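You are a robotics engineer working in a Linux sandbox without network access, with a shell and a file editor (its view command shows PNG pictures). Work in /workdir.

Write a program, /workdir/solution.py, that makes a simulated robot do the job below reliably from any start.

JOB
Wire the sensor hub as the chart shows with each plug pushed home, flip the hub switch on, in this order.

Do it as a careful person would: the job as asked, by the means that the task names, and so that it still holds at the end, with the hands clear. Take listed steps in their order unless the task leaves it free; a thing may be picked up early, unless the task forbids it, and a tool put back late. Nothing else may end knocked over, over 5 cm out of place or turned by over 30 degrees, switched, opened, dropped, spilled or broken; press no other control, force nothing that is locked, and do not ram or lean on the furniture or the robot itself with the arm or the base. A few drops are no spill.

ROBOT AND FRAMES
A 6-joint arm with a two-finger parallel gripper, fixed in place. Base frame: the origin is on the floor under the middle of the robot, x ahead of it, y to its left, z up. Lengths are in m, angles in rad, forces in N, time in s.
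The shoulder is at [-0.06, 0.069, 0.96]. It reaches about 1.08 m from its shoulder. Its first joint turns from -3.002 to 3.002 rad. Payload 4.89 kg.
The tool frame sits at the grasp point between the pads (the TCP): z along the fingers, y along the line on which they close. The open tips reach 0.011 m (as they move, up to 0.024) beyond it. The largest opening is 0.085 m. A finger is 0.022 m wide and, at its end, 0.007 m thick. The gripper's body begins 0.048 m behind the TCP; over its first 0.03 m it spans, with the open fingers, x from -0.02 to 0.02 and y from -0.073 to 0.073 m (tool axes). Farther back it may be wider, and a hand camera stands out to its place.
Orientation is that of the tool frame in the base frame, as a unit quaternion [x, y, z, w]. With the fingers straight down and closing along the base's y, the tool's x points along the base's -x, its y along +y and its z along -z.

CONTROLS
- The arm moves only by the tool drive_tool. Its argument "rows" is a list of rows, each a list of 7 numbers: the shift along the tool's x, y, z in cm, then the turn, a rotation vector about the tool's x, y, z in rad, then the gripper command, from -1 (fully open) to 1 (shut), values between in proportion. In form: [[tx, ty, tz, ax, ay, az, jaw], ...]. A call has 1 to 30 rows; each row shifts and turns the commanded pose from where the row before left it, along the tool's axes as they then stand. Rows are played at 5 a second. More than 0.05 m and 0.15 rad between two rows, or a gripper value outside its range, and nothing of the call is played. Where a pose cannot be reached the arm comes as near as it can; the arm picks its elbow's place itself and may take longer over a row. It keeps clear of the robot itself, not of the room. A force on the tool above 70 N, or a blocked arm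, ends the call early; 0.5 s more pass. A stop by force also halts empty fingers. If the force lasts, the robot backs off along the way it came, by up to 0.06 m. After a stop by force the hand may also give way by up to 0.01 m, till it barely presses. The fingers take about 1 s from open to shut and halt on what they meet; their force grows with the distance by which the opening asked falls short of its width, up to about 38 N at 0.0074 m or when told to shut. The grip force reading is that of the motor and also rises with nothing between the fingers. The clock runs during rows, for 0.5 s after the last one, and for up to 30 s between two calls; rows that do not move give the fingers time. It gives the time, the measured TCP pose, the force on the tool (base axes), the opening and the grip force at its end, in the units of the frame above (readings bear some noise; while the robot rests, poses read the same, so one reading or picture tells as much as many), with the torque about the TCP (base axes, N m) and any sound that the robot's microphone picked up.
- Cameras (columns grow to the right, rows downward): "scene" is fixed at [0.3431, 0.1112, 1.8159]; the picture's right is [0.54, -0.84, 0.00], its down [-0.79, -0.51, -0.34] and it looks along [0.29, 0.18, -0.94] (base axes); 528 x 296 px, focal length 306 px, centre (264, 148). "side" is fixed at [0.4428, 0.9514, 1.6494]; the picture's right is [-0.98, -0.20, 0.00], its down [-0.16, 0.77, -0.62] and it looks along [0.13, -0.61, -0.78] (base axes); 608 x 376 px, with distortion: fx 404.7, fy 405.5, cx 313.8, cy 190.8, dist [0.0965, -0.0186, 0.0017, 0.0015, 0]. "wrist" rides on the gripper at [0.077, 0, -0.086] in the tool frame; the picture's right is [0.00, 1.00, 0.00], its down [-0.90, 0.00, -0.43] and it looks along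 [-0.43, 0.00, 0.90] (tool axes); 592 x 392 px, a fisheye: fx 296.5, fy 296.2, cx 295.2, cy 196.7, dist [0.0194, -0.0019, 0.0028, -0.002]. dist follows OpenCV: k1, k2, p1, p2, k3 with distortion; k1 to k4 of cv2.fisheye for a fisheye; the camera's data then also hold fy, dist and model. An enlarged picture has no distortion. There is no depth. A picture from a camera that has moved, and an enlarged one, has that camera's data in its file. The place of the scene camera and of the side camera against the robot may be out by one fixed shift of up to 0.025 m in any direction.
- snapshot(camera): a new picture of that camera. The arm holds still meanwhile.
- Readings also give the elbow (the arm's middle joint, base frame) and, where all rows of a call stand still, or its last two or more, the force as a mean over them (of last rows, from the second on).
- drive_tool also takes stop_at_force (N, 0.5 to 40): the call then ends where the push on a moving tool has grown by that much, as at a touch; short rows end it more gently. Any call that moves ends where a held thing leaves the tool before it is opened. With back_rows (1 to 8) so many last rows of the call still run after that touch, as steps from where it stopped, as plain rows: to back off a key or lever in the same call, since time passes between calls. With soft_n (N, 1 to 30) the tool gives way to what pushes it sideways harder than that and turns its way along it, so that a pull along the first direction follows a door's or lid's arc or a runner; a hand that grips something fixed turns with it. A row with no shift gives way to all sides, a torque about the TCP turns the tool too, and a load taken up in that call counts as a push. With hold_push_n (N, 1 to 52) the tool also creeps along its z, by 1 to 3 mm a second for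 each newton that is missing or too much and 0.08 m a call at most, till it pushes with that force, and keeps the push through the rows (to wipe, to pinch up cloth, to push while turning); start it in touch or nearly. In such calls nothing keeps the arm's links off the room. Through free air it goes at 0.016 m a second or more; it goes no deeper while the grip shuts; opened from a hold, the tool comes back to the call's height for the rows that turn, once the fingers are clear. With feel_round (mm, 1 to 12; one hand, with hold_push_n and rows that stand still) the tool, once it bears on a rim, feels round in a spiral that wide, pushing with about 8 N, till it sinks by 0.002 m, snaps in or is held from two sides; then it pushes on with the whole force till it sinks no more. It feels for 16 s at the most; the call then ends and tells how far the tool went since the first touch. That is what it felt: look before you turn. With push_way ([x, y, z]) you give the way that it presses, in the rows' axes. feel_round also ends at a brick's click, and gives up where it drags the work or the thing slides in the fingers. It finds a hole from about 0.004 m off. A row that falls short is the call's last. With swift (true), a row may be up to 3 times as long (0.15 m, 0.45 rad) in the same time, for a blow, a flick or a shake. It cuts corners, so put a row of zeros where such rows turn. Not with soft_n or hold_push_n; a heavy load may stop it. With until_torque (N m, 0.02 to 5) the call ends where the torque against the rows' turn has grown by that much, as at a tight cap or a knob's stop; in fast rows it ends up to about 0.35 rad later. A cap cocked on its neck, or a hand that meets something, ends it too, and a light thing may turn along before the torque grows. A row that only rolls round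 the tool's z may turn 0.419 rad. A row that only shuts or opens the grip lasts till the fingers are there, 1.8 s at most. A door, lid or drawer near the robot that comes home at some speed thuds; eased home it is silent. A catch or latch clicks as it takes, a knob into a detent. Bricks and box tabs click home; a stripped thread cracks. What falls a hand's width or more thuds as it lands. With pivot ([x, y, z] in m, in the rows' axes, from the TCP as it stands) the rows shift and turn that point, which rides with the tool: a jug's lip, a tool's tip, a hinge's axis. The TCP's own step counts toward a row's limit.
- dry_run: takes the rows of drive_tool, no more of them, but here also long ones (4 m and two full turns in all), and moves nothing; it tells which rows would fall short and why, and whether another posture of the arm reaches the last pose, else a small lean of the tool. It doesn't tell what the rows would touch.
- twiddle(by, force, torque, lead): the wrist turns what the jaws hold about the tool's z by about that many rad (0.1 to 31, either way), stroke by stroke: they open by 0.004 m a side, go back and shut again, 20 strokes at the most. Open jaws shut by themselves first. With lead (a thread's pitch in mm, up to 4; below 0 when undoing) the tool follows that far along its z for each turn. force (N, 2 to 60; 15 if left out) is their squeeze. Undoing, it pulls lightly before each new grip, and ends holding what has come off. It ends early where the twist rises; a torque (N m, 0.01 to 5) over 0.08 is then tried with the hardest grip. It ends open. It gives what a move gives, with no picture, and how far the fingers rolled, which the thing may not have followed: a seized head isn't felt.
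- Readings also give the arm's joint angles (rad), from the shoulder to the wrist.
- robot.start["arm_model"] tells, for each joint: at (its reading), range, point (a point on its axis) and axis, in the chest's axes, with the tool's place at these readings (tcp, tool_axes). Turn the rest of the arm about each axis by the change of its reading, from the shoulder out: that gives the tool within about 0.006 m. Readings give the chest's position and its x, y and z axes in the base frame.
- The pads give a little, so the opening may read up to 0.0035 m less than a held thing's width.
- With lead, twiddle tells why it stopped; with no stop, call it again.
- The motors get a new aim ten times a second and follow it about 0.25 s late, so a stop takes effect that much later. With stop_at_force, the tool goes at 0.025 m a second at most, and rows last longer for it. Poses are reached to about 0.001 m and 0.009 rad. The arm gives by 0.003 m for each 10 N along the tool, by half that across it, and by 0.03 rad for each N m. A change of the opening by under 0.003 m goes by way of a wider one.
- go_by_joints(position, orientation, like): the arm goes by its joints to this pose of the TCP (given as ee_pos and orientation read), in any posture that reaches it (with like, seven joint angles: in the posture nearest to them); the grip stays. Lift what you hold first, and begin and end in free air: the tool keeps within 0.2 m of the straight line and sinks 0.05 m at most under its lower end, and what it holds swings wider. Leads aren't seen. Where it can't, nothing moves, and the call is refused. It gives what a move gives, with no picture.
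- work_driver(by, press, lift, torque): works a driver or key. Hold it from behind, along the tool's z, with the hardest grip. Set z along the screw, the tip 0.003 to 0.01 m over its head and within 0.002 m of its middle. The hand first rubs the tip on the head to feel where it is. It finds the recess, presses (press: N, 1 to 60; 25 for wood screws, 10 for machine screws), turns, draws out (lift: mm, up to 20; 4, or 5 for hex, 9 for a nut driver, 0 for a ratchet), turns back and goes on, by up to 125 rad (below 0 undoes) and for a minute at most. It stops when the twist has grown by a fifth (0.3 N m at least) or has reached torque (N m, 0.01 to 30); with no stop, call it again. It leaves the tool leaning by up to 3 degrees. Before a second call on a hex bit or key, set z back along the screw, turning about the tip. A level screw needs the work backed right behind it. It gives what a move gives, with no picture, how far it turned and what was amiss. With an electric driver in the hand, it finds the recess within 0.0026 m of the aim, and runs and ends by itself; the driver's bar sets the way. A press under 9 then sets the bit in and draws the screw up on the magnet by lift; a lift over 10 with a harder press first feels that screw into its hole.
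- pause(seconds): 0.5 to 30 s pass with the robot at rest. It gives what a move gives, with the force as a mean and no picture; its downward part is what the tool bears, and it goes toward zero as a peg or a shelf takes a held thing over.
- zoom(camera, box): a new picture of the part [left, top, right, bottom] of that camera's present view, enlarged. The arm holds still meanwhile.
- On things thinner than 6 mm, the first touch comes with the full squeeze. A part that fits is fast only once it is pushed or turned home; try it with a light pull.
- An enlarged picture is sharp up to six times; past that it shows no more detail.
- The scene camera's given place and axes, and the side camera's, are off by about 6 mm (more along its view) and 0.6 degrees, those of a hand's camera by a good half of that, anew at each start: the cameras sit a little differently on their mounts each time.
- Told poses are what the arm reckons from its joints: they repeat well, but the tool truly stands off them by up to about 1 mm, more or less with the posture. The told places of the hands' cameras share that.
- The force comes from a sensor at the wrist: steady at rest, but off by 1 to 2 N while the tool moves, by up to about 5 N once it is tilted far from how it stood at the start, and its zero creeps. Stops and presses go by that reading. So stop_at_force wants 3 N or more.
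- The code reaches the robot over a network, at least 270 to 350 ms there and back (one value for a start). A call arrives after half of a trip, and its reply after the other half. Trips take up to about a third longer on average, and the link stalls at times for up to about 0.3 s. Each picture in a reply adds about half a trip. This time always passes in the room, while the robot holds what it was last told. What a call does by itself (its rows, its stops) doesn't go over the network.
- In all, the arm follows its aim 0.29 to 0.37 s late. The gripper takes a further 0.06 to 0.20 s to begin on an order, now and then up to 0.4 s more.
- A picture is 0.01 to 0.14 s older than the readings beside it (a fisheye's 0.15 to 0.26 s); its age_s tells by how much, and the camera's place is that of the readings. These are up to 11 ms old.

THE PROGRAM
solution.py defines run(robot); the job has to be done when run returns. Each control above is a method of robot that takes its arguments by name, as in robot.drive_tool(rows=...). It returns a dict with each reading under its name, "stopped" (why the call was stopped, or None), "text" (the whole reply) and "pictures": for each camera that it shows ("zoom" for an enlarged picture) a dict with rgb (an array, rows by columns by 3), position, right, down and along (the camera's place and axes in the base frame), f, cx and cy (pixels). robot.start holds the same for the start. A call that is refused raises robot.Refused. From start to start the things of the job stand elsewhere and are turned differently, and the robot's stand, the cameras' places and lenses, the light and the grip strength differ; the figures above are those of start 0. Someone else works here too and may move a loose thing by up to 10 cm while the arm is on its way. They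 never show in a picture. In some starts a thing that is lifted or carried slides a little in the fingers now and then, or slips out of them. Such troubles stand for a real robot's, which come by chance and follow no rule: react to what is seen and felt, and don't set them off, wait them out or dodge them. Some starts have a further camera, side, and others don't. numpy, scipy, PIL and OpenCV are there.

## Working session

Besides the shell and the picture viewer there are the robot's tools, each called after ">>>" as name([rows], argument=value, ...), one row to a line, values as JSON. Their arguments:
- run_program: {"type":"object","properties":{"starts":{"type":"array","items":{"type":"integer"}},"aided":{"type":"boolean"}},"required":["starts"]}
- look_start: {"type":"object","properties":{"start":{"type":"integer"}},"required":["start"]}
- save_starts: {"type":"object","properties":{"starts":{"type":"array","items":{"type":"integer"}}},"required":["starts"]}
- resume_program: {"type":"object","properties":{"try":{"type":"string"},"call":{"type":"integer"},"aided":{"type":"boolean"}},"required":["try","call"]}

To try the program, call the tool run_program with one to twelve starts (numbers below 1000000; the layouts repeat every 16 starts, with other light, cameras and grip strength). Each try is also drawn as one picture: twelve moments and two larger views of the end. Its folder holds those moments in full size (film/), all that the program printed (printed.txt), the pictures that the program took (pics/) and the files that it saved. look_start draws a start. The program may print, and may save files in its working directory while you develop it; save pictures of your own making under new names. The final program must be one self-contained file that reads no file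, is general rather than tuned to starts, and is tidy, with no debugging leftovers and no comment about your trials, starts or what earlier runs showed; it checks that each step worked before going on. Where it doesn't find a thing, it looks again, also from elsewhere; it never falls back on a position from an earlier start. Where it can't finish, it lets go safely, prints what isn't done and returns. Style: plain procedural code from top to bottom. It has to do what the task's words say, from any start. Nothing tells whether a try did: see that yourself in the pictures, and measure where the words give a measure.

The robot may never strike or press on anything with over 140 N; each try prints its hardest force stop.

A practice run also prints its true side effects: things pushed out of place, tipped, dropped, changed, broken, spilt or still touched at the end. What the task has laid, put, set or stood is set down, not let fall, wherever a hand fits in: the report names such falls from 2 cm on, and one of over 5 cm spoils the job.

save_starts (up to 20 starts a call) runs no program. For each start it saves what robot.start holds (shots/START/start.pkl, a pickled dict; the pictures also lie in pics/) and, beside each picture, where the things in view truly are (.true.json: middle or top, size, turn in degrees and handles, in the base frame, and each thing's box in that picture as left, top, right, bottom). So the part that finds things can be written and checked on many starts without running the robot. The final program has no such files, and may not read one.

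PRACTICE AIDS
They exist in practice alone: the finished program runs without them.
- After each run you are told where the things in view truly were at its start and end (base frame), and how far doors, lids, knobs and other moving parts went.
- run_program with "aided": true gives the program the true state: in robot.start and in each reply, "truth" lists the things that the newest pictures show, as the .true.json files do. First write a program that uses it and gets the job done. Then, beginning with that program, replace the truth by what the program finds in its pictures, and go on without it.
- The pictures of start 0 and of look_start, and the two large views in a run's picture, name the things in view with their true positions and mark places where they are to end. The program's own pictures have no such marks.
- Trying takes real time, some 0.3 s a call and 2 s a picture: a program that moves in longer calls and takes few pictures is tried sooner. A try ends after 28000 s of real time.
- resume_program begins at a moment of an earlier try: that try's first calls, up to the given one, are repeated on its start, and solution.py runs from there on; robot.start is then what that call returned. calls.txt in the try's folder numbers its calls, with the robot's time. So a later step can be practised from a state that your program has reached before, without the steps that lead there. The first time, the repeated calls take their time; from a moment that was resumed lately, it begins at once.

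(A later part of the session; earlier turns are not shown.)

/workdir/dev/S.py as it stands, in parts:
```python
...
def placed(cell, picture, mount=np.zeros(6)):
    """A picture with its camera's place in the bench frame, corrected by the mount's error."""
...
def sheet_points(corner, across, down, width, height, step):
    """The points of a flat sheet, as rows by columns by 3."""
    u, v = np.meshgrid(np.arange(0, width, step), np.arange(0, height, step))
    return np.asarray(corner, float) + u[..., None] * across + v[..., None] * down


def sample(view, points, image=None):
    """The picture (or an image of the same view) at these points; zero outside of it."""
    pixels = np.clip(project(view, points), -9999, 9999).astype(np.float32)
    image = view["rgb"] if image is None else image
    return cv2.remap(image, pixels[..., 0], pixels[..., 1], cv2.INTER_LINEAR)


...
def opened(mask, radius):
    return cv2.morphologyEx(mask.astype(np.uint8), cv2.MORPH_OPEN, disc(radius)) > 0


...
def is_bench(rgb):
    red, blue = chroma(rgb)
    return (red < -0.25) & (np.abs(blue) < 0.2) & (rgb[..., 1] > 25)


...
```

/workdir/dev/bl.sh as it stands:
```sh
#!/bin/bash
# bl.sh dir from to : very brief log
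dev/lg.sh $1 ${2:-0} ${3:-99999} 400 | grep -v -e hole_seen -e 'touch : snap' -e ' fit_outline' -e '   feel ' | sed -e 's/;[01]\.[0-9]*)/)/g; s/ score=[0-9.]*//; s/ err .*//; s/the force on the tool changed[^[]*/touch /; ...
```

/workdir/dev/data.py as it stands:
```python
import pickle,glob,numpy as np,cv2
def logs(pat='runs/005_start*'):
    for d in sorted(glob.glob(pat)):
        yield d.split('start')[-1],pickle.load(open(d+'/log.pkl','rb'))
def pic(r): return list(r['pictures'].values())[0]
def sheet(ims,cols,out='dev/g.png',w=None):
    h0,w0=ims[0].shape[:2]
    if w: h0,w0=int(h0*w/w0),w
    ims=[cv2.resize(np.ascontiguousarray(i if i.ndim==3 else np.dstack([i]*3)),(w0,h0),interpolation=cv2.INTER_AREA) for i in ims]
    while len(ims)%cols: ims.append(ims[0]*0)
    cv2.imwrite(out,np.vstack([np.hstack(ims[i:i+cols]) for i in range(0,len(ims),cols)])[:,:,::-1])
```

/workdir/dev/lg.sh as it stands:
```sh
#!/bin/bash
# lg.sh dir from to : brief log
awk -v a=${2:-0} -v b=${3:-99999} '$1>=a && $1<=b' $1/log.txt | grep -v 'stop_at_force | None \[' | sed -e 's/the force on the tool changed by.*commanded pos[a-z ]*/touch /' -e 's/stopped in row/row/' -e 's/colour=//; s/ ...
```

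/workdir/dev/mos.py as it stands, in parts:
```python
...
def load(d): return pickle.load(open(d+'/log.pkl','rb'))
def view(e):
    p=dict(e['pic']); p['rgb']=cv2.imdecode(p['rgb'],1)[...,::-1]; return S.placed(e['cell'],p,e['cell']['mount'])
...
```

>>> run_program(starts=[128,130,131,132,133,134,135,137,138,139,141,143], aided=true)

```text
start 128: the program ran to its end; ended at 1183 s after 438 calls; force stops 0; side effects: none; picture: runs/022_start128/film.png
truly, at the start (base frame, m): green lead middle [0.673, 0.043, 0.743]; green plug middle [0.712, 0.175, 0.747], turned 64.0 degrees; green plug middle [0.748, 0.159, 0.747], turned 67.0 degrees; yellow lead middle [0.568, 0.032, 0.743]; yellow plug middle [0.582, 0.17, 0.747], turned 68.0 degrees; yellow plug middle [0.62, 0.16, 0.747], turned 77.0 degrees; blue lead middle [0.686, 0.695, 0.743]; blue plug middle [0.614, 0.578, 0.747], turned 67.0 degrees; blue plug middle [0.651, 0.562, 0.747], turned 74.0 degrees; red lead middle [0.736, 0.61, 0.743]; red plug middle [0.707, 0.475, 0.747], turned 93.0 degrees; red plug middle [0.747, 0.472, 0.747], turned 85.0 degrees; white lead middle [0.627, 0.32, 0.743]; white plug middle [0.589, 0.452, 0.747], turned 97.0 degrees; white plug middle [0.628, 0.457, 0.747], turned 99.0 degrees; hub switch middle [0.84, 0.285, 0.823], turned to 0.0 degrees (shut 0.0, open 90.0)
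truly, at the end (base frame, m): green lead middle [0.664, 0.454, 0.758]; green plug middle [0.775, 0.599, 0.78], turned -87.0 degrees; green plug middle [0.775, 0.31, 0.78], turned -2.0 degrees; yellow lead middle [0.642, 0.464, 0.759]; yellow plug middle [0.775, 0.52, 0.78], turned 134.0 degrees; yellow plug middle [0.775, 0.429, 0.78], turned 100.0 degrees; blue lead middle [0.655, 0.294, 0.774]; blue plug middle [0.775, 0.18, 0.78], turned 87.0 degrees; blue plug middle [0.775, 0.39, 0.78], turned -157.0 degrees; red lead middle [0.646, 0.186, 0.759]; red plug middle [0.775, 0.1, 0.78], turned 1.0 degrees; red plug middle [0.775, 0.27, 0.78], turned 6.0 degrees; white lead middle [0.675, 0.186, 0.761]; white plug middle [0.775, 0.35, 0.78], turned -175.0 degrees; white plug middle [0.775, 0.02, 0.78], turned -50.0 degrees; hub switch middle [0.84, 0.285, 0.823], turned to 90.0 degrees (shut 0.0, open 90.0)
truly, parts that move: hub switch turns from 0 (shut) to 90 (open) degrees: 0 at the start, 0 to 90 on the way, 90 at the end
The hub is wired as the chart shows and switched on.
plugged 10 setbacks ['white', 'red', 'yellow'] t 1183.3

start 130: the program ran to its end; ended at 1720 s after 674 calls; force stops 0; side effects: none; picture: runs/022_start130/film.png
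truly, at the start (base frame, m): green lead middle [0.702, 0.077, 0.743]; green plug middle [0.653, 0.202, 0.747], turned 111.0 degrees; green plug middle [0.69, 0.216, 0.747], turned 107.0 degrees; yellow lead middle [0.474, -0.014, 0.738]; yellow plug middle [0.526, 0.113, 0.747], turned -65.0 degrees; yellow plug middle [0.56, 0.093, 0.747], turned -38.0 degrees; blue lead middle [0.539, 0.679, 0.743]; blue plug middle [0.528, 0.542, 0.747], turned 94.0 degrees; blue plug middle [0.568, 0.544, 0.747], turned 101.0 degrees; red lead middle [0.658, 0.44, 0.743]; red plug middle [0.625, 0.308, 0.747], turned 78.0 degrees; red plug middle [0.665, 0.301, 0.747], turned 78.0 degrees; white lead middle [0.61, 0.348, 0.744]; white plug middle [0.617, 0.477, 0.747], turned 103.0 degrees; white plug middle [0.656, 0.48, 0.747], turned 89.0 degrees; hub switch middle [0.79, 0.235, 0.823], turned to 0.0 degrees (shut 0.0, open 90.0)
truly, at the end (base frame, m): green lead middle [0.637, 0.372, 0.758]; green plug middle [0.725, 0.549, 0.78], turned 156.0 degrees; green plug middle [0.725, 0.259, 0.78], turned -118.0 degrees; yellow lead middle [0.597, 0.406, 0.777]; yellow plug middle [0.725, 0.47, 0.78], turned -90.0 degrees; yellow plug middle [0.725, 0.38, 0.78], turned -90.0 degrees; blue lead middle [0.728, 0.257, 0.811]; blue plug middle [0.725, 0.131, 0.78], turned 101.0 degrees; blue plug middle [0.725, 0.34, 0.78], turned -16.0 degrees; red lead middle [0.603, 0.151, 0.752]; red plug middle [0.725, 0.05, 0.78], turned -153.0 degrees; red plug middle [0.725, 0.22, 0.78], turned -50.0 degrees; white lead middle [0.652, 0.133, 0.767]; white plug middle [0.725, -0.03, 0.78], turned -128.0 degrees; white plug middle [0.725, 0.3, 0.78], turned -44.0 degrees; hub switch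 middle [0.79, 0.235, 0.823], turned to 89.2 degrees (shut 0.0, open 90.0)
truly, parts that move: hub switch turns from 0 (shut) to 90 (open) degrees: 0 at the start, 0 to 90 on the way, 89.2 at the end
The hub is wired as the chart shows and switched on.
plugged 10 setbacks ['green', 'yellow', 'blue', 'blue', 'blue', 'blue', 'blue', 'blue', 'white'] t 1719.5

start 131: the program ran to its end; ended at 897 s after 348 calls; force stops 0; side effects: none; picture: runs/022_start131/film.png
truly, at the start (base frame, m): green lead middle [0.838, -0.085, 0.743]; green plug middle [0.802, 0.048, 0.747], turned 96.0 degrees; green plug middle [0.841, 0.053, 0.747], turned 99.0 degrees; yellow lead middle [0.767, -0.161, 0.743]; yellow plug middle [0.709, -0.034, 0.747], turned 100.0 degrees; yellow plug middle [0.747, -0.025, 0.747], turned 112.0 degrees; blue lead middle [0.678, 0.551, 0.743]; blue plug middle [0.708, 0.416, 0.747], turned 116.0 degrees; blue plug middle [0.743, 0.43, 0.747], turned 124.0 degrees; red lead middle [0.737, 0.445, 0.745]; red plug middle [0.792, 0.316, 0.747], turned 103.0 degrees; red plug middle [0.823, 0.341, 0.747], turned 88.0 degrees; white lead middle [0.752, 0.104, 0.743]; white plug middle [0.755, 0.242, 0.747], turned 79.0 degrees; white plug middle [0.794, 0.235, 0.747], turned 82.0 degrees; hub switch middle [0.94, 0.135, 0.823], turned to 0.0 degrees (shut 0.0, open 90.0)
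truly, at the end (base frame, m): green lead middle [0.764, 0.305, 0.759]; green plug middle [0.875, 0.45, 0.78], turned -150.0 degrees; green plug middle [0.875, 0.16, 0.78], turned -176.0 degrees; yellow lead middle [0.741, 0.32, 0.76]; yellow plug middle [0.875, 0.37, 0.78], turned -11.0 degrees; yellow plug middle [0.875, 0.28, 0.781], turned -167.0 degrees; blue lead middle [0.753, 0.127, 0.761]; blue plug middle [0.875, 0.03, 0.78], turned -31.0 degrees; blue plug middle [0.874, 0.24, 0.781], turned 15.0 degrees; red lead middle [0.746, 0.036, 0.759]; red plug middle [0.875, -0.05, 0.78], turned -33.0 degrees; red plug middle [0.875, 0.12, 0.78], turned -61.0 degrees; white lead middle [0.775, 0.036, 0.762]; white plug middle [0.875, 0.2, 0.78], turned -172.0 degrees; white plug middle [0.875, -0.13, 0.78], turned 136.0 degrees; hub switch middle [0.94, 0.134, 0.823], turned to 90.0 degrees (shut 0.0, open 90.0)
truly, parts that move: hub switch turns from 0 (shut) to 90 (open) degrees: 0 at the start, 0 to 90 on the way, 90 at the end
The hub is wired as the chart shows and switched on.
plugged 10 setbacks ['white'] t 896.4

start 132: the program ran to its end; ended at 1203 s after 474 calls; force stops 0; side effects: none; picture: runs/022_start132/film.png
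truly, at the start (base frame, m): green lead middle [0.714, 0.093, 0.743]; green plug middle [0.721, 0.23, 0.747], turned 78.0 degrees; green plug middle [0.76, 0.223, 0.747], turned 80.0 degrees; yellow lead middle [0.551, -0.096, 0.743]; yellow plug middle [0.588, 0.037, 0.747], turned 9.0 degrees; yellow plug middle [0.625, 0.021, 0.747], turned 7.0 degrees; blue lead middle [0.625, 0.568, 0.743]; blue plug middle [0.617, 0.43, 0.747], turned 96.0 degrees; blue plug middle [0.657, 0.434, 0.747], turned 103.0 degrees; red lead middle [0.774, 0.498, 0.743]; red plug middle [0.733, 0.377, 0.747], turned 59.0 degrees; red plug middle [0.768, 0.358, 0.747], turned 87.0 degrees; white lead middle [0.567, 0.216, 0.743]; white plug middle [0.572, 0.354, 0.747], turned 79.0 degrees; white plug middle [0.611, 0.347, 0.747], turned 81.0 degrees; hub switch middle [0.84, 0.185, 0.823], turned to 0.0 degrees (shut 0.0, open 90.0)
truly, at the end (base frame, m): green lead middle [0.664, 0.355, 0.76]; green plug middle [0.775, 0.5, 0.78], turned 75.0 degrees; green plug middle [0.775, 0.21, 0.78], turned -69.0 degrees; yellow lead middle [0.641, 0.369, 0.76]; yellow plug middle [0.775, 0.42, 0.78], turned 65.0 degrees; yellow plug middle [0.775, 0.33, 0.78], turned -12.0 degrees; blue lead middle [0.651, 0.186, 0.758]; blue plug middle [0.775, 0.08, 0.78], turned 72.0 degrees; blue plug middle [0.775, 0.29, 0.78], turned -43.0 degrees; red lead middle [0.649, 0.07, 0.758]; red plug middle [0.775, 0.0, 0.78], turned 105.0 degrees; red plug middle [0.775, 0.17, 0.78], turned -125.0 degrees; white lead middle [0.674, 0.087, 0.761]; white plug middle [0.775, 0.25, 0.78], turned 83.0 degrees; white plug middle [0.775, -0.079, 0.78], turned -111.0 degrees; hub switch middle [0.84,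 0.185, 0.823], turned to 90.0 degrees (shut 0.0, open 90.0)
truly, parts that move: hub switch turns from 0 (shut) to 90 (open) degrees: 0 at the start, 0 to 90 on the way, 90 at the end
The hub is wired as the chart shows and switched on.
plugged 10 setbacks ['red', 'blue', 'blue', 'yellow', 'yellow'] t 1202.5

start 133: the program ran to its end; ended at 1038 s after 426 calls; force stops 0; side effects: none; picture: runs/022_start133/film.png
truly, at the start (base frame, m): green lead middle [0.622, 0.128, 0.743]; green plug middle [0.649, 0.263, 0.747], turned 69.0 degrees; green plug middle [0.687, 0.25, 0.747], turned 73.0 degrees; yellow lead middle [0.484, 0.048, 0.741]; yellow plug middle [0.531, 0.178, 0.747], turned -47.0 degrees; yellow plug middle [0.567, 0.159, 0.748], turned 60.0 degrees; blue lead middle [0.547, 0.694, 0.743]; blue plug middle [0.538, 0.557, 0.747], turned 95.0 degrees; blue plug middle [0.578, 0.56, 0.747], turned 103.0 degrees; red lead middle [0.697, 0.521, 0.743]; red plug middle [0.635, 0.402, 0.747], turned 63.0 degrees; red plug middle [0.67, 0.383, 0.747], turned 62.0 degrees; white lead middle [0.581, 0.274, 0.743]; white plug middle [0.545, 0.407, 0.747], turned 95.0 degrees; white plug middle [0.585, 0.412, 0.747], turned 99.0 degrees; hub switch middle [0.79, 0.285, 0.823], turned to 0.0 degrees (shut 0.0, open 90.0)
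truly, at the end (base frame, m): green lead middle [0.615, 0.448, 0.758]; green plug middle [0.725, 0.599, 0.78], turned -107.0 degrees; green plug middle [0.725, 0.31, 0.78], turned 155.0 degrees; yellow lead middle [0.592, 0.46, 0.76]; yellow plug middle [0.725, 0.52, 0.78], turned -135.0 degrees; yellow plug middle [0.725, 0.43, 0.78], turned -11.0 degrees; blue lead middle [0.6, 0.289, 0.762]; blue plug middle [0.725, 0.18, 0.78], turned 31.0 degrees; blue plug middle [0.725, 0.39, 0.78], turned -15.0 degrees; red lead middle [0.615, 0.219, 0.761]; red plug middle [0.725, 0.1, 0.78], turned 59.0 degrees; red plug middle [0.725, 0.27, 0.78], turned -2.0 degrees; white lead middle [0.624, 0.183, 0.769]; white plug middle [0.725, 0.35, 0.78], turned -89.0 degrees; white plug middle [0.725, 0.021, 0.78], turned 101.0 degrees; hub switch middle [0.79, 0.285, 0.823], turned to 90.0 degrees (shut 0.0, open 90.0)
truly, parts that move: hub switch turns from 0 (shut) to 90 (open) degrees: 0 at the start, 0 to 90 on the way, 90 at the end
The hub is wired as the chart shows and switched on.
plugged 10 setbacks ['red', 'yellow', 'blue', 'blue'] t 1037.7

start 134: the program ran to its end; ended at 1089 s after 428 calls; force stops 0; side effects: none; picture: runs/022_start134/film.png
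truly, at the start (base frame, m): green lead middle [0.738, 0.132, 0.744]; green plug middle [0.742, 0.272, 0.748], turned -108.0 degrees; green plug middle [0.78, 0.26, 0.747], turned 70.0 degrees; yellow lead middle [0.681, -0.031, 0.743]; yellow plug middle [0.637, 0.1, 0.747], turned 93.0 degrees; yellow plug middle [0.676, 0.107, 0.747], turned 102.0 degrees; blue lead middle [0.638, 0.652, 0.743]; blue plug middle [0.67, 0.519, 0.747], turned 113.0 degrees; blue plug middle [0.707, 0.534, 0.747], turned 120.0 degrees; red lead middle [0.764, 0.531, 0.743]; red plug middle [0.724, 0.399, 0.747], turned 88.0 degrees; red plug middle [0.763, 0.393, 0.747], turned 80.0 degrees; white lead middle [0.691, 0.284, 0.743]; white plug middle [0.623, 0.404, 0.747], turned 110.0 degrees; white plug middle [0.661, 0.419, 0.747], turned 115.0 degrees; hub switch middle [0.89, 0.235, 0.823], turned to 0.0 degrees (shut 0.0, open 90.0)
truly, at the end (base frame, m): green lead middle [0.721, 0.39, 0.761]; green plug middle [0.825, 0.55, 0.78], turned 136.0 degrees; green plug middle [0.825, 0.26, 0.78], turned -37.0 degrees; yellow lead middle [0.691, 0.414, 0.762]; yellow plug middle [0.825, 0.47, 0.78], turned -22.0 degrees; yellow plug middle [0.825, 0.38, 0.78], turned 168.0 degrees; blue lead middle [0.7, 0.236, 0.761]; blue plug middle [0.825, 0.13, 0.78], turned -27.0 degrees; blue plug middle [0.825, 0.34, 0.78], turned -43.0 degrees; red lead middle [0.696, 0.14, 0.76]; red plug middle [0.825, 0.05, 0.78], turned -108.0 degrees; red plug middle [0.825, 0.22, 0.78], turned 177.0 degrees; white lead middle [0.724, 0.138, 0.762]; white plug middle [0.825, 0.3, 0.78], turned -55.0 degrees; white plug middle [0.825, -0.029, 0.78], turned 93.0 degrees; hub switch middle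 [0.89, 0.235, 0.823], turned to 90.0 degrees (shut 0.0, open 90.0)
truly, parts that move: hub switch turns from 0 (shut) to 90 (open) degrees: 0 at the start, 0 to 90 on the way, 90 at the end
The hub is wired as the chart shows and switched on.
plugged 10 setbacks ['red', 'blue'] t 1088.4

start 135: the program ran to its end; ended at 1055 s after 425 calls; force stops 0; side effects: none; picture: runs/022_start135/film.png
truly, at the start (base frame, m): green lead middle [0.718, 0.003, 0.743]; green plug middle [0.675, 0.134, 0.747], turned 99.0 degrees; green plug middle [0.715, 0.141, 0.747], turned 101.0 degrees; yellow lead middle [0.657, -0.211, 0.743]; yellow plug middle [0.605, -0.083, 0.747], turned 96.0 degrees; yellow plug middle [0.644, -0.074, 0.747], turned 105.0 degrees; blue lead middle [0.677, 0.552, 0.743]; blue plug middle [0.602, 0.436, 0.747], turned 66.0 degrees; blue plug middle [0.639, 0.419, 0.747], turned 78.0 degrees; red lead middle [0.691, 0.375, 0.743]; red plug middle [0.7, 0.235, 0.747], turned 114.0 degrees; red plug middle [0.737, 0.251, 0.747], turned 118.0 degrees; white lead middle [0.565, 0.139, 0.743]; white plug middle [0.607, 0.27, 0.747], turned 44.0 degrees; white plug middle [0.643, 0.252, 0.747], turned 52.0 degrees; hub switch middle [0.84, 0.135, 0.823], turned to 0.0 degrees (shut 0.0, open 90.0)
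truly, at the end (base frame, m): green lead middle [0.67, 0.291, 0.755]; green plug middle [0.775, 0.45, 0.78], turned 14.0 degrees; green plug middle [0.775, 0.16, 0.78], turned -107.0 degrees; yellow lead middle [0.646, 0.343, 0.758]; yellow plug middle [0.775, 0.37, 0.781], turned 155.0 degrees; yellow plug middle [0.775, 0.28, 0.78], turned 29.0 degrees; blue lead middle [0.651, 0.148, 0.762]; blue plug middle [0.775, 0.031, 0.78], turned 158.0 degrees; blue plug middle [0.775, 0.24, 0.78], turned 172.0 degrees; red lead middle [0.662, 0.073, 0.758]; red plug middle [0.775, -0.05, 0.78], turned -175.0 degrees; red plug middle [0.775, 0.12, 0.78], turned 148.0 degrees; white lead middle [0.675, 0.036, 0.76]; white plug middle [0.775, 0.2, 0.78], turned 4.0 degrees; white plug middle [0.775, -0.13, 0.78], turned -9.0 degrees; hub switch middle [0.84, 0.135, 0.823], turned to 90.0 degrees (shut 0.0, open 90.0)
truly, parts that move: hub switch turns from 0 (shut) to 90 (open) degrees: 0 at the start, 0 to 90 on the way, 90 at the end
The hub is wired as the chart shows and switched on.
plugged 10 setbacks ['yellow', 'yellow', 'yellow', 'blue'] t 1054.7

start 137: the program ran to its end; ended at 1203 s after 470 calls; force stops 0; side effects: none; picture: runs/022_start137/film.png
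truly, at the start (base frame, m): green lead middle [0.676, 0.112, 0.744]; green plug middle [0.676, 0.25, 0.748], turned -94.0 degrees; green plug middle [0.711, 0.245, 0.747], turned 46.0 degrees; yellow lead middle [0.563, -0.076, 0.743]; yellow plug middle [0.588, 0.06, 0.747], turned 60.0 degrees; yellow plug middle [0.626, 0.047, 0.747], turned 62.0 degrees; blue lead middle [0.68, 0.639, 0.743]; blue plug middle [0.667, 0.502, 0.747], turned 93.0 degrees; blue plug middle [0.706, 0.504, 0.747], turned 102.0 degrees; red lead middle [0.688, 0.505, 0.744]; red plug middle [0.683, 0.369, 0.747], turned 100.0 degrees; red plug middle [0.723, 0.372, 0.747], turned 94.0 degrees; white lead middle [0.642, 0.204, 0.743]; white plug middle [0.579, 0.323, 0.747], turned 41.0 degrees; white plug middle [0.615, 0.341, 0.747], turned 120.0 degrees; hub switch middle [0.84, 0.235, 0.823], turned to 0.0 degrees (shut 0.0, open 90.0)
truly, at the end (base frame, m): green lead middle [0.664, 0.4, 0.761]; green plug middle [0.775, 0.55, 0.78], turned -160.0 degrees; green plug middle [0.775, 0.26, 0.781], turned 173.0 degrees; yellow lead middle [0.641, 0.419, 0.76]; yellow plug middle [0.775, 0.47, 0.78], turned -171.0 degrees; yellow plug middle [0.775, 0.38, 0.78], turned -114.0 degrees; blue lead middle [0.658, 0.214, 0.759]; blue plug middle [0.775, 0.13, 0.78], turned 96.0 degrees; blue plug middle [0.775, 0.339, 0.78], turned 153.0 degrees; red lead middle [0.645, 0.14, 0.759]; red plug middle [0.775, 0.051, 0.78], turned -162.0 degrees; red plug middle [0.775, 0.22, 0.78], turned 92.0 degrees; white lead middle [0.674, 0.146, 0.761]; white plug middle [0.775, 0.299, 0.78], turned -22.0 degrees; white plug middle [0.774, -0.029, 0.78], turned -179.0 degrees; hub switch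 middle [0.84, 0.235, 0.823], turned to 90.0 degrees (shut 0.0, open 90.0)
truly, parts that move: hub switch turns from 0 (shut) to 90 (open) degrees: 0 at the start, 0 to 90 on the way, 90 at the end
The hub is wired as the chart shows and switched on.
plugged 10 setbacks ['blue', 'green', 'green'] t 1203.3

start 138: the program ran to its end; ended at 1208 s after 463 calls; force stops 0; side effects: none; picture: runs/022_start138/film.png
truly, at the start (base frame, m): green lead middle [0.705, 0.018, 0.743]; green plug middle [0.648, 0.133, 0.747], turned 136.0 degrees; green plug middle [0.681, 0.155, 0.747], turned 117.0 degrees; yellow lead middle [0.568, -0.184, 0.743]; yellow plug middle [0.536, -0.05, 0.747], turned 88.0 degrees; yellow plug middle [0.576, -0.047, 0.747], turned 97.0 degrees; blue lead middle [0.562, 0.552, 0.743]; blue plug middle [0.554, 0.414, 0.747], turned -37.0 degrees; blue plug middle [0.594, 0.418, 0.748], turned -85.0 degrees; red lead middle [0.618, 0.372, 0.743]; red plug middle [0.66, 0.241, 0.747], turned 131.0 degrees; red plug middle [0.695, 0.258, 0.747], turned 115.0 degrees; white lead middle [0.542, 0.091, 0.743]; white plug middle [0.55, 0.229, 0.747], turned 77.0 degrees; white plug middle [0.589, 0.221, 0.747], turned 80.0 degrees; hub switch middle [0.79, 0.135, 0.823], turned to 0.0 degrees (shut 0.0, open 90.0)
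truly, at the end (base frame, m): green lead middle [0.623, 0.286, 0.778]; green plug middle [0.725, 0.45, 0.78], turned 161.0 degrees; green plug middle [0.725, 0.16, 0.78], turned 9.0 degrees; yellow lead middle [0.593, 0.306, 0.761]; yellow plug middle [0.725, 0.369, 0.78], turned -179.0 degrees; yellow plug middle [0.725, 0.28, 0.78], turned 145.0 degrees; blue lead middle [0.696, 0.136, 0.775]; blue plug middle [0.725, 0.03, 0.78], turned 125.0 degrees; blue plug middle [0.725, 0.24, 0.78], turned -33.0 degrees; red lead middle [0.598, 0.042, 0.758]; red plug middle [0.725, -0.05, 0.78], turned -115.0 degrees; red plug middle [0.725, 0.12, 0.78], turned -119.0 degrees; white lead middle [0.625, 0.033, 0.761]; white plug middle [0.725, 0.2, 0.78], turned 59.0 degrees; white plug middle [0.725, -0.13, 0.78], turned -45.0 degrees; hub switch middle [0.79, 0.135, 0.823], turned to 90.0 degrees (shut 0.0, open 90.0)
truly, parts that move: hub switch turns from 0 (shut) to 90 (open) degrees: 0 at the start, 0 to 90 on the way, 90 at the end
The hub is wired as the chart shows and switched on.
plugged 10 setbacks ['red', 'yellow', 'yellow', 'yellow', 'blue'] t 1208.1

start 139: the program ran to its end; ended at 34 s after 21 calls; force stops 0; side effects: none; picture: runs/022_start139/film.png
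truly, at the start (base frame, m): green lead middle [0.754, 0.114, 0.743]; green plug middle [0.719, 0.244, 0.747], turned 105.0 degrees; green plug middle [0.757, 0.254, 0.747], turned 101.0 degrees; yellow lead middle [0.589, -0.068, 0.743]; yellow plug middle [0.61, 0.069, 0.748], turned 75.0 degrees; yellow plug middle [0.648, 0.057, 0.747], turned 75.0 degrees; blue lead middle [0.612, 0.583, 0.743]; blue plug middle [0.612, 0.446, 0.747], turned 99.0 degrees; blue plug middle [0.651, 0.452, 0.747], turned 106.0 degrees; red lead middle [0.722, 0.474, 0.743]; red plug middle [0.702, 0.337, 0.747], turned 97.0 degrees; red plug middle [0.742, 0.337, 0.747], turned 88.0 degrees; white lead middle [0.608, 0.164, 0.743]; white plug middle [0.572, 0.283, 0.747], turned 119.0 degrees; white plug middle [0.612, 0.282, 0.747], turned 44.0 degrees; hub switch middle [0.84, 0.185, 0.823], turned to 0.0 degrees (shut 0.0, open 90.0)
truly, at the end (base frame, m): green lead middle [0.754, 0.114, 0.743]; green plug middle [0.719, 0.244, 0.747], turned 105.0 degrees; green plug middle [0.757, 0.254, 0.747], turned 101.0 degrees; yellow lead middle [0.589, -0.068, 0.743]; yellow plug middle [0.61, 0.069, 0.748], turned 75.0 degrees; yellow plug middle [0.648, 0.057, 0.747], turned 75.0 degrees; blue lead middle [0.612, 0.583, 0.743]; blue plug middle [0.612, 0.446, 0.747], turned 99.0 degrees; blue plug middle [0.651, 0.452, 0.747], turned 106.0 degrees; red lead middle [0.722, 0.474, 0.743]; red plug middle [0.702, 0.337, 0.747], turned 97.0 degrees; red plug middle [0.742, 0.337, 0.747], turned 88.0 degrees; white lead middle [0.608, 0.164, 0.743]; white plug middle [0.572, 0.283, 0.747], turned 119.0 degrees; white plug middle [0.612, 0.282, 0.747], turned 44.0 degrees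; hub switch middle [0.84, 0.185, 0.823], turned to 0.0 degrees (shut 0.0, open 90.0)
truly, parts that move: hub switch turns from 0 (shut) to 90 (open) degrees: 0 at the start, 0 to 0 on the way, 0 at the end
Not done, as the hub was not found. Leads not plugged in: red, yellow, green, blue, white. The hub is not on.
plugged 0 setbacks [] t 33.7

start 141: the program ran to its end; ended at 1104 s after 430 calls; force stops 0; side effects: none; picture: runs/022_start141/film.png
truly, at the start (base frame, m): green lead middle [0.644, 0.076, 0.743]; green plug middle [0.661, 0.213, 0.747], turned 73.0 degrees; green plug middle [0.7, 0.202, 0.747], turned 71.0 degrees; yellow lead middle [0.627, -0.117, 0.743]; yellow plug middle [0.552, -0.001, 0.747], turned 107.0 degrees; yellow plug middle [0.586, 0.015, 0.747], turned 120.0 degrees; blue lead middle [0.612, 0.581, 0.743]; blue plug middle [0.577, 0.448, 0.747], turned 84.0 degrees; blue plug middle [0.617, 0.444, 0.747], turned 91.0 degrees; red lead middle [0.686, 0.435, 0.743]; red plug middle [0.65, 0.302, 0.747], turned 90.0 degrees; red plug middle [0.69, 0.297, 0.747], turned 82.0 degrees; white lead middle [0.5, 0.253, 0.742]; white plug middle [0.556, 0.379, 0.747], turned -10.0 degrees; white plug middle [0.59, 0.357, 0.747], turned 1.0 degrees; hub switch middle [0.79, 0.185, 0.823], turned to 0.0 degrees (shut 0.0, open 90.0)
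truly, at the end (base frame, m): green lead middle [0.613, 0.353, 0.759]; green plug middle [0.725, 0.499, 0.78], turned 0.0 degrees; green plug middle [0.725, 0.21, 0.78], turned 170.0 degrees; yellow lead middle [0.591, 0.365, 0.76]; yellow plug middle [0.725, 0.42, 0.78], turned -141.0 degrees; yellow plug middle [0.725, 0.33, 0.781], turned 175.0 degrees; blue lead middle [0.6, 0.185, 0.761]; blue plug middle [0.725, 0.08, 0.78], turned -20.0 degrees; blue plug middle [0.725, 0.29, 0.78], turned 7.0 degrees; red lead middle [0.596, 0.092, 0.76]; red plug middle [0.725, 0.0, 0.78], turned -133.0 degrees; red plug middle [0.725, 0.17, 0.78], turned -25.0 degrees; white lead middle [0.625, 0.086, 0.762]; white plug middle [0.725, 0.25, 0.78], turned -167.0 degrees; white plug middle [0.725, -0.08, 0.78], turned -150.0 degrees; hub switch middle [0.79, 0.185, 0.823], turned to 90.0 degrees (shut 0.0, open 90.0)
truly, parts that move: hub switch turns from 0 (shut) to 90 (open) degrees: 0 at the start, 0 to 90 on the way, 90 at the end
The hub is wired as the chart shows and switched on.
plugged 10 setbacks ['red', 'yellow', 'blue', 'blue'] t 1103.6

start 143: the program ran to its end; ended at 1053 s after 420 calls; force stops 0; side effects: none; picture: runs/022_start143/film.png
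truly, at the start (base frame, m): green lead middle [0.742, 0.013, 0.743]; green plug middle [0.752, 0.152, 0.747], turned 66.0 degrees; green plug middle [0.785, 0.13, 0.747], turned 41.0 degrees; yellow lead middle [0.699, -0.082, 0.743]; yellow plug middle [0.635, 0.04, 0.747], turned 102.0 degrees; yellow plug middle [0.672, 0.053, 0.747], turned 111.0 degrees; blue lead middle [0.652, 0.57, 0.743]; blue plug middle [0.671, 0.434, 0.747], turned 107.0 degrees; blue plug middle [0.709, 0.445, 0.747], turned 114.0 degrees; red lead middle [0.741, 0.481, 0.743]; red plug middle [0.73, 0.341, 0.747], turned 101.0 degrees; red plug middle [0.769, 0.351, 0.747], turned 105.0 degrees; white lead middle [0.686, 0.185, 0.743]; white plug middle [0.647, 0.317, 0.747], turned 97.0 degrees; white plug middle [0.687, 0.322, 0.747], turned 100.0 degrees; hub switch middle [0.89, 0.185, 0.823], turned to 0.0 degrees (shut 0.0, open 90.0)
truly, at the end (base frame, m): green lead middle [0.729, 0.329, 0.762]; green plug middle [0.825, 0.499, 0.78], turned 119.0 degrees; green plug middle [0.825, 0.21, 0.78], turned 34.0 degrees; yellow lead middle [0.691, 0.373, 0.76]; yellow plug middle [0.825, 0.42, 0.78], turned 164.0 degrees; yellow plug middle [0.825, 0.33, 0.78], turned -53.0 degrees; blue lead middle [0.715, 0.222, 0.763]; blue plug middle [0.825, 0.08, 0.78], turned 156.0 degrees; blue plug middle [0.825, 0.29, 0.78], turned -34.0 degrees; red lead middle [0.698, 0.101, 0.759]; red plug middle [0.825, 0.0, 0.78], turned 171.0 degrees; red plug middle [0.825, 0.17, 0.78], turned 59.0 degrees; white lead middle [0.755, 0.081, 0.762]; white plug middle [0.825, 0.25, 0.78], turned 35.0 degrees; white plug middle [0.825, -0.08, 0.781], turned 157.0 degrees; hub switch middle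 [0.89, 0.184, 0.823], turned to 90.0 degrees (shut 0.0, open 90.0)
truly, parts that move: hub switch turns from 0 (shut) to 90 (open) degrees: 0 at the start, 0 to 90 on the way, 90 at the end
The hub is wired as the chart shows and switched on.
plugged 10 setbacks ['red', 'yellow', 'yellow'] t 1052.7
```

```bash
cd /workdir; cat runs/022_start139/log.txt | cut -c1-200; grep -c HOOKED runs/022_*/log.txt; grep -c pop runs/022_*/log.txt | grep -v ':0'; python3 - <<'E'
import sys; sys.path.insert(0,'dev')
from mos import *
L=load('runs/022_start139'); ims=[]
for e in L:
    v=view(e); im=v['rgb']; print(e['n'],np.round(v['position'],2),im.shape); ims.append(cv2.resize(im,(640,int(640*im.shape[0]/im.shape[1])),interpolation=cv2.INTER_AREA))
sheet(ims[:4],2)
E
```

```text
runs/022_start128/log.txt:0
runs/022_start130/log.txt:0
runs/022_start131/log.txt:0
runs/022_start132/log.txt:0
runs/022_start133/log.txt:0
runs/022_start134/log.txt:0
runs/022_start135/log.txt:0
runs/022_start137/log.txt:0
runs/022_start138/log.txt:0
runs/022_start139/log.txt:0
runs/022_start141/log.txt:0
runs/022_start143/log.txt:0
4 [0.54 0.59 0.52] (592, 592, 3)
8 [0.51 0.61 0.52] (592, 592, 3)
12 [0.66 0.46 0.52] (592, 592, 3)
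16 [0.48 0.63 0.52] (592, 592, 3)
20 [0.6  0.53 0.52] (592, 592, 3)
```

View /workdir/dev/g.png

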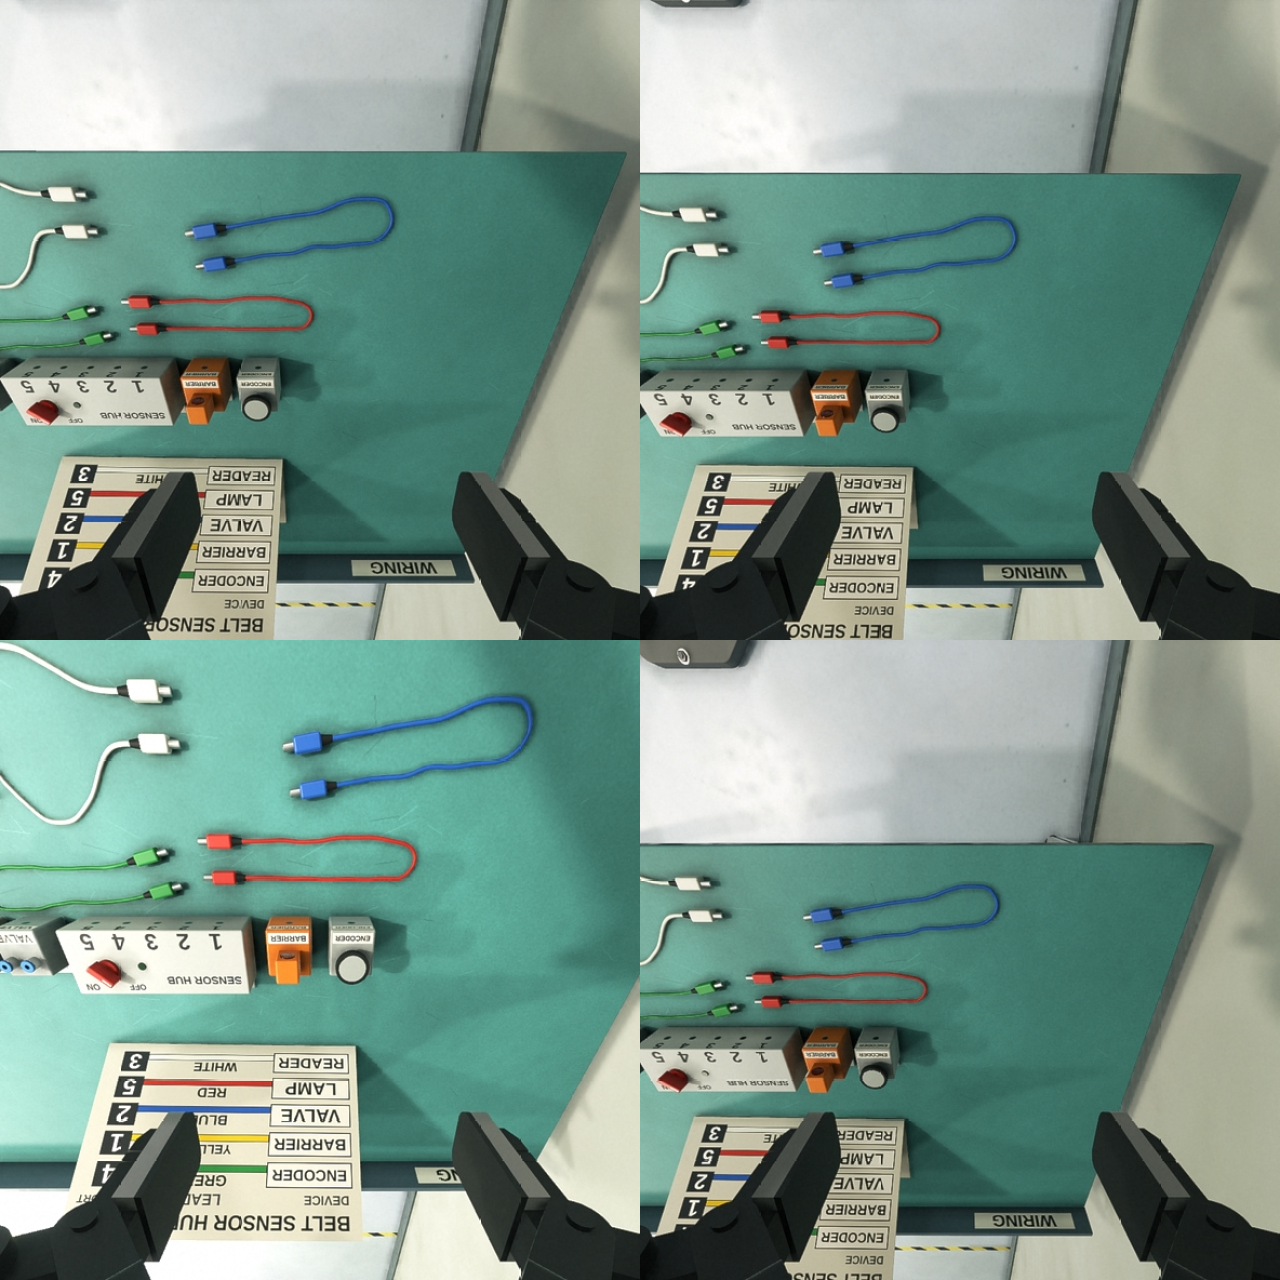

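View /workdir/runs/022_start130/film.png

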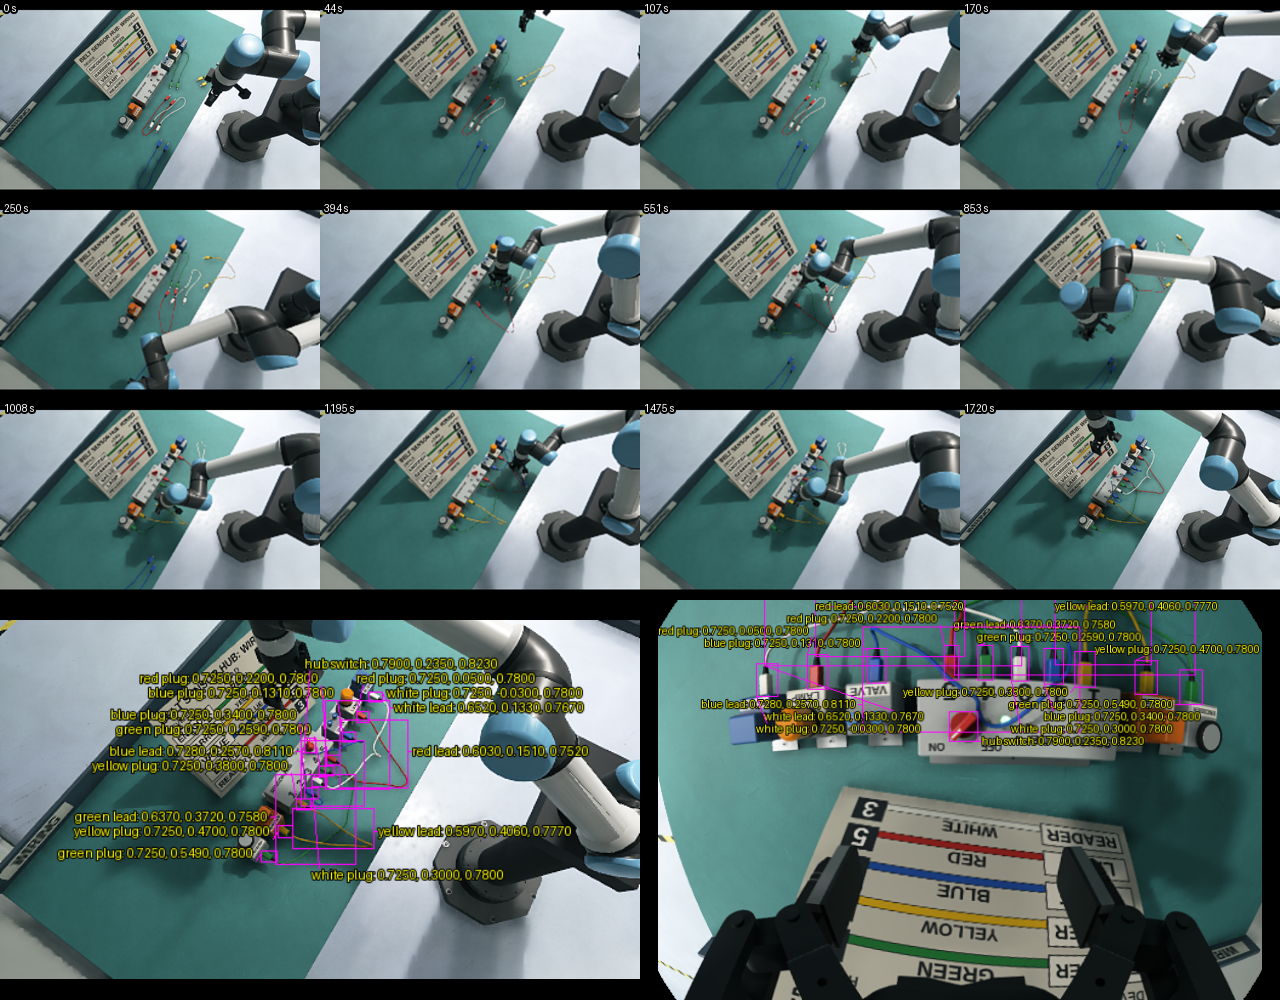

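```bash
cd /workdir; ls shots | tr '\n' ' '; ls runs/022_start139/pics | head -4; dev/bl.sh runs/022_start130 950 1720 0 | grep -v -e close_look -e next_plug | cut -c1-140
```

```text
0 1 10 11 12 13 14 15 2 3 4 5 6 7 8 9 000_scene.json
000_scene.png
000_side.json
000_side.png
 957 c367 lay_out [-158 -15 68]
 995 c382 take True {yaw=-95 point=[-159 -85 15] cost=0.040 R l15 way=1} tilt 33 w 15.1
1021 c390 plug_in yellow True
1056 c405 take True {yaw=-87 point=[-208 427 8] cost=0.455 R l15 way=1} tilt 16 w 14.8
1101 c414 plug_in blue True
1122 c425 seated_track blue 22 [-249 -105]
1132 c429 take True {yaw=-6 point=[-249 -105 2] cost=5 - way=0} tilt 0 w 3.6
1164 c435 haul_in [-89 -274 67] 0.179
1197 c450 take True {yaw=-42 point=[-125 -189 2] cost=6 - way=0} tilt 0 w 3.6
1209 c455 lay_out [-76 -189 67]
1242 c470 take True {yaw=-45 point=[-119 -170 2] cost=6 - way=0} tilt 0 w 3.9
1254 c475 lay_out [-81 -202 67]
1284 c488 row 11: touch [-135 -162 27] F 0 0 2 w 23.5
1293 c493 nudge_aside
1295 c494 row 5: touch [-135 -161 27] F 0 0 1 w 23.5
1304 c499 nudge_aside
1306 c500 row 5: touch [-135 -162 27] F 1 1 1 w 23.5
1316 c506 take False {yaw=-42 point=[-136 -161 2] cost=6 - way=0} tilt 0 w 0.800
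1349 c521 take True {yaw=-34 point=[-106 -187 2] cost=6 - way=0} tilt 0 w 3.6
1363 c526 lay_out [-87 -295 67]
1397 c541 take True {yaw=-54 point=[-92 -276 2] cost=7 - way=0} tilt 0 w 3.1
1410 c546 lay_out [-76 -364 67]
1450 c562 take True {yaw=-182 point=[-97 -253 9] cost=1 R l5 way=1} tilt 0 w 14.8
1483 c571 plug_in blue True
1514 c586 take True {yaw=-47 point=[-170 -205 8] cost=5 - l15 way=-1} tilt 6 w 15.7
1520 c588 row 7: touch [-121 -206 30] F 0 0 0 w 15.1
1527 c592 lay_out [-121 -206 70]
1565 c607 take True {yaw=132 point=[-181 -164 13] cost=0.656 R l15 way=1} tilt 28 w 15.1
1598 c616 plug_in white True
1629 c631 take True {yaw=-65 point=[-180 -113 12] cost=5 R l15 way=1} tilt 14 w 15.1
1649 c636 row 4: touch [-30 -267 56] F -2 0 -1 w 15.1
1660 c640 plug_in white True
1692 c663 knob_seen ([52 -2 78] 45.2)
1708 c668 until_torque | row 28: the torque grew by the amount asked; the commanded pose is now the meas heard: click [51 -3 105] F -0 -0 -1
1717 c673 knob_seen ([50 -2 78] -43.2)
```

>>> save_starts(starts=[139,200,201,202,203,204,205,206,207,208,209,210,211,212,213,214,215,216,217,218])

```text
shots/139: start.pkl, pics/000_scene.true.json, pics/000_wrist.true.json, pics/000_side.true.json
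shots/200: start.pkl, pics/000_scene.true.json, pics/000_wrist.true.json, pics/000_side.true.json
shots/201: start.pkl, pics/000_scene.true.json, pics/000_wrist.true.json, pics/000_side.true.json
shots/202: start.pkl, pics/000_scene.true.json, pics/000_wrist.true.json, pics/000_side.true.json
shots/203: start.pkl, pics/000_scene.true.json, pics/000_wrist.true.json, pics/000_side.true.json
shots/204: start.pkl, pics/000_scene.true.json, pics/000_wrist.true.json, pics/000_side.true.json
shots/205: start.pkl, pics/000_scene.true.json, pics/000_wrist.true.json, pics/000_side.true.json
shots/206: start.pkl, pics/000_scene.true.json, pics/000_wrist.true.json, pics/000_side.true.json
shots/207: start.pkl, pics/000_scene.true.json, pics/000_wrist.true.json, pics/000_side.true.json
shots/208: start.pkl, pics/000_scene.true.json, pics/000_wrist.true.json, pics/000_side.true.json
shots/209: start.pkl, pics/000_scene.true.json, pics/000_wrist.true.json, pics/000_side.true.json
shots/210: start.pkl, pics/000_scene.true.json, pics/000_wrist.true.json, pics/000_side.true.json
shots/211: start.pkl, pics/000_scene.true.json, pics/000_wrist.true.json, pics/000_side.true.json
shots/212: start.pkl, pics/000_scene.true.json, pics/000_wrist.true.json, pics/000_side.true.json
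shots/213: start.pkl, pics/000_scene.true.json, pics/000_wrist.true.json, pics/000_side.true.json
shots/214: start.pkl, pics/000_scene.true.json, pics/000_wrist.true.json, pics/000_side.true.json
shots/215: start.pkl, pics/000_scene.true.json, pics/000_wrist.true.json, pics/000_side.true.json
shots/216: start.pkl, pics/000_scene.true.json, pics/000_wrist.true.json, pics/000_side.true.json
shots/217: start.pkl, pics/000_scene.true.json, pics/000_wrist.true.json, pics/000_side.true.json
shots/218: start.pkl, pics/000_scene.true.json, pics/000_wrist.true.json, pics/000_side.true.json
```

```bash
cd /workdir; cat > dev/t24.py <<'E'
import sys,glob,json,pickle; sys.path.insert(0,'dev')
from data import *
import S
ims=[]
for d in sorted(glob.glob('shots/*'),key=lambda d:int(d[6:])):
    st=pickle.load(open(d+'/start.pkl','rb')); cell={"origin":np.array([0,0,.74]),"axes":np.eye(3)}
    sc=S.placed(cell,st['pictures']['scene']); pts=S.sheet_points([0.0,-1.2,0.0],S.X,S.Y,1.6,2.4,0.01)
    b=S.opened(S.is_bench(S.sample(sc,pts)),3); m=pts[b].mean(0) if b.any() else np.zeros(3)
    tr=[]
    for f in glob.glob(d+'/pics/*.true.json'):
        t=json.load(open(f)); t=t if isinstance(t,list) else t.get('things',t); tr+=[x for x in t if 'switch' in x['name']]
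    k=np.array(tr[0].get('centre',tr[0].get('middle'))) if tr else np.zeros(3)
    print(d[6:],'mid-knob',np.round((m-k)[:2],2),b.sum(),end=' | ')
    if int(d[6:]) in (139,) or abs((m-k)[1]-.05)>.15: 
        im=sc['rgb'].copy(); im2=im.copy(); im2[S.is_bench(im)]=(255,0,255); ims+= [cv2.resize(im,(480,280)),cv2.resize(im2,(480,280))]
sheet(ims[:12],4)
E
python3 dev/t24.py
```

```text
0 mid-knob [0.05 0.04] 8007 | 1 mid-knob [ 0.02 -0.01] 8043 | 2 mid-knob [0.04 0.11] 6250 | 3 mid-knob [0.02 0.11] 7012 | 4 mid-knob [ 0.05 -0.07] 6677 | 5 mid-knob [ 0.09 -0.02] 8142 | 6 mid-knob [0.04 0.14] 7032 | 7 mid-knob [0.02 0.11] 6467 | 8 mid-knob [-0.03  0.04] 6777 | 9 mid-knob [0.07 0.02] 7223 | 10 mid-knob [0.07 0.2 ] 6768 | 11 mid-knob [0.09 0.04] 7439 | 12 mid-knob [0.01 0.05] 5747 | 13 mid-knob [0.01 0.16] 6640 | 14 mid-knob [-0.02 -0.  ] 6127 | 15 mid-knob [0.09 0.06] 8057 | 139 mid-knob [0.09 0.46] 3073 | 200 mid-knob [0.01 0.05] 6051 | 201 mid-knob [0.07 0.1 ] 8353 | 202 mid-knob [0.05 0.04] 8013 | 203 mid-knob [ 0.05 -0.03] 7512 | 204 mid-knob [0.04 0.1 ] 5537 | 205 mid-knob [0.02 0.19] 6878 | 206 mid-knob [ 0.04 -0.07] 6730 | 207 mid-knob [0.03 0.1 ] 6536 | 208 mid-knob [ 0.05 -0.  ] 6656 | 209 mid-knob [-0.01  0.02] 6039 | 210 mid-knob [ 0.01 -0.04] 6780 | 211 mid-knob [-0.   0.1] 6987 | 212 mid-knob [ 0.05 -0.06] 6978 | 213 mid-knob [0.   0.09] 6290 | 214 mid-knob [0.04 0.1 ] 7954 | 215 mid-knob [0.02 0.1 ] 6430 | 216 mid-knob [ 0.   -0.01] 5526 | 217 mid-knob [0.05 0.12] 7892 | 218 mid-knob [0.03 0.03] 7713 | 
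```

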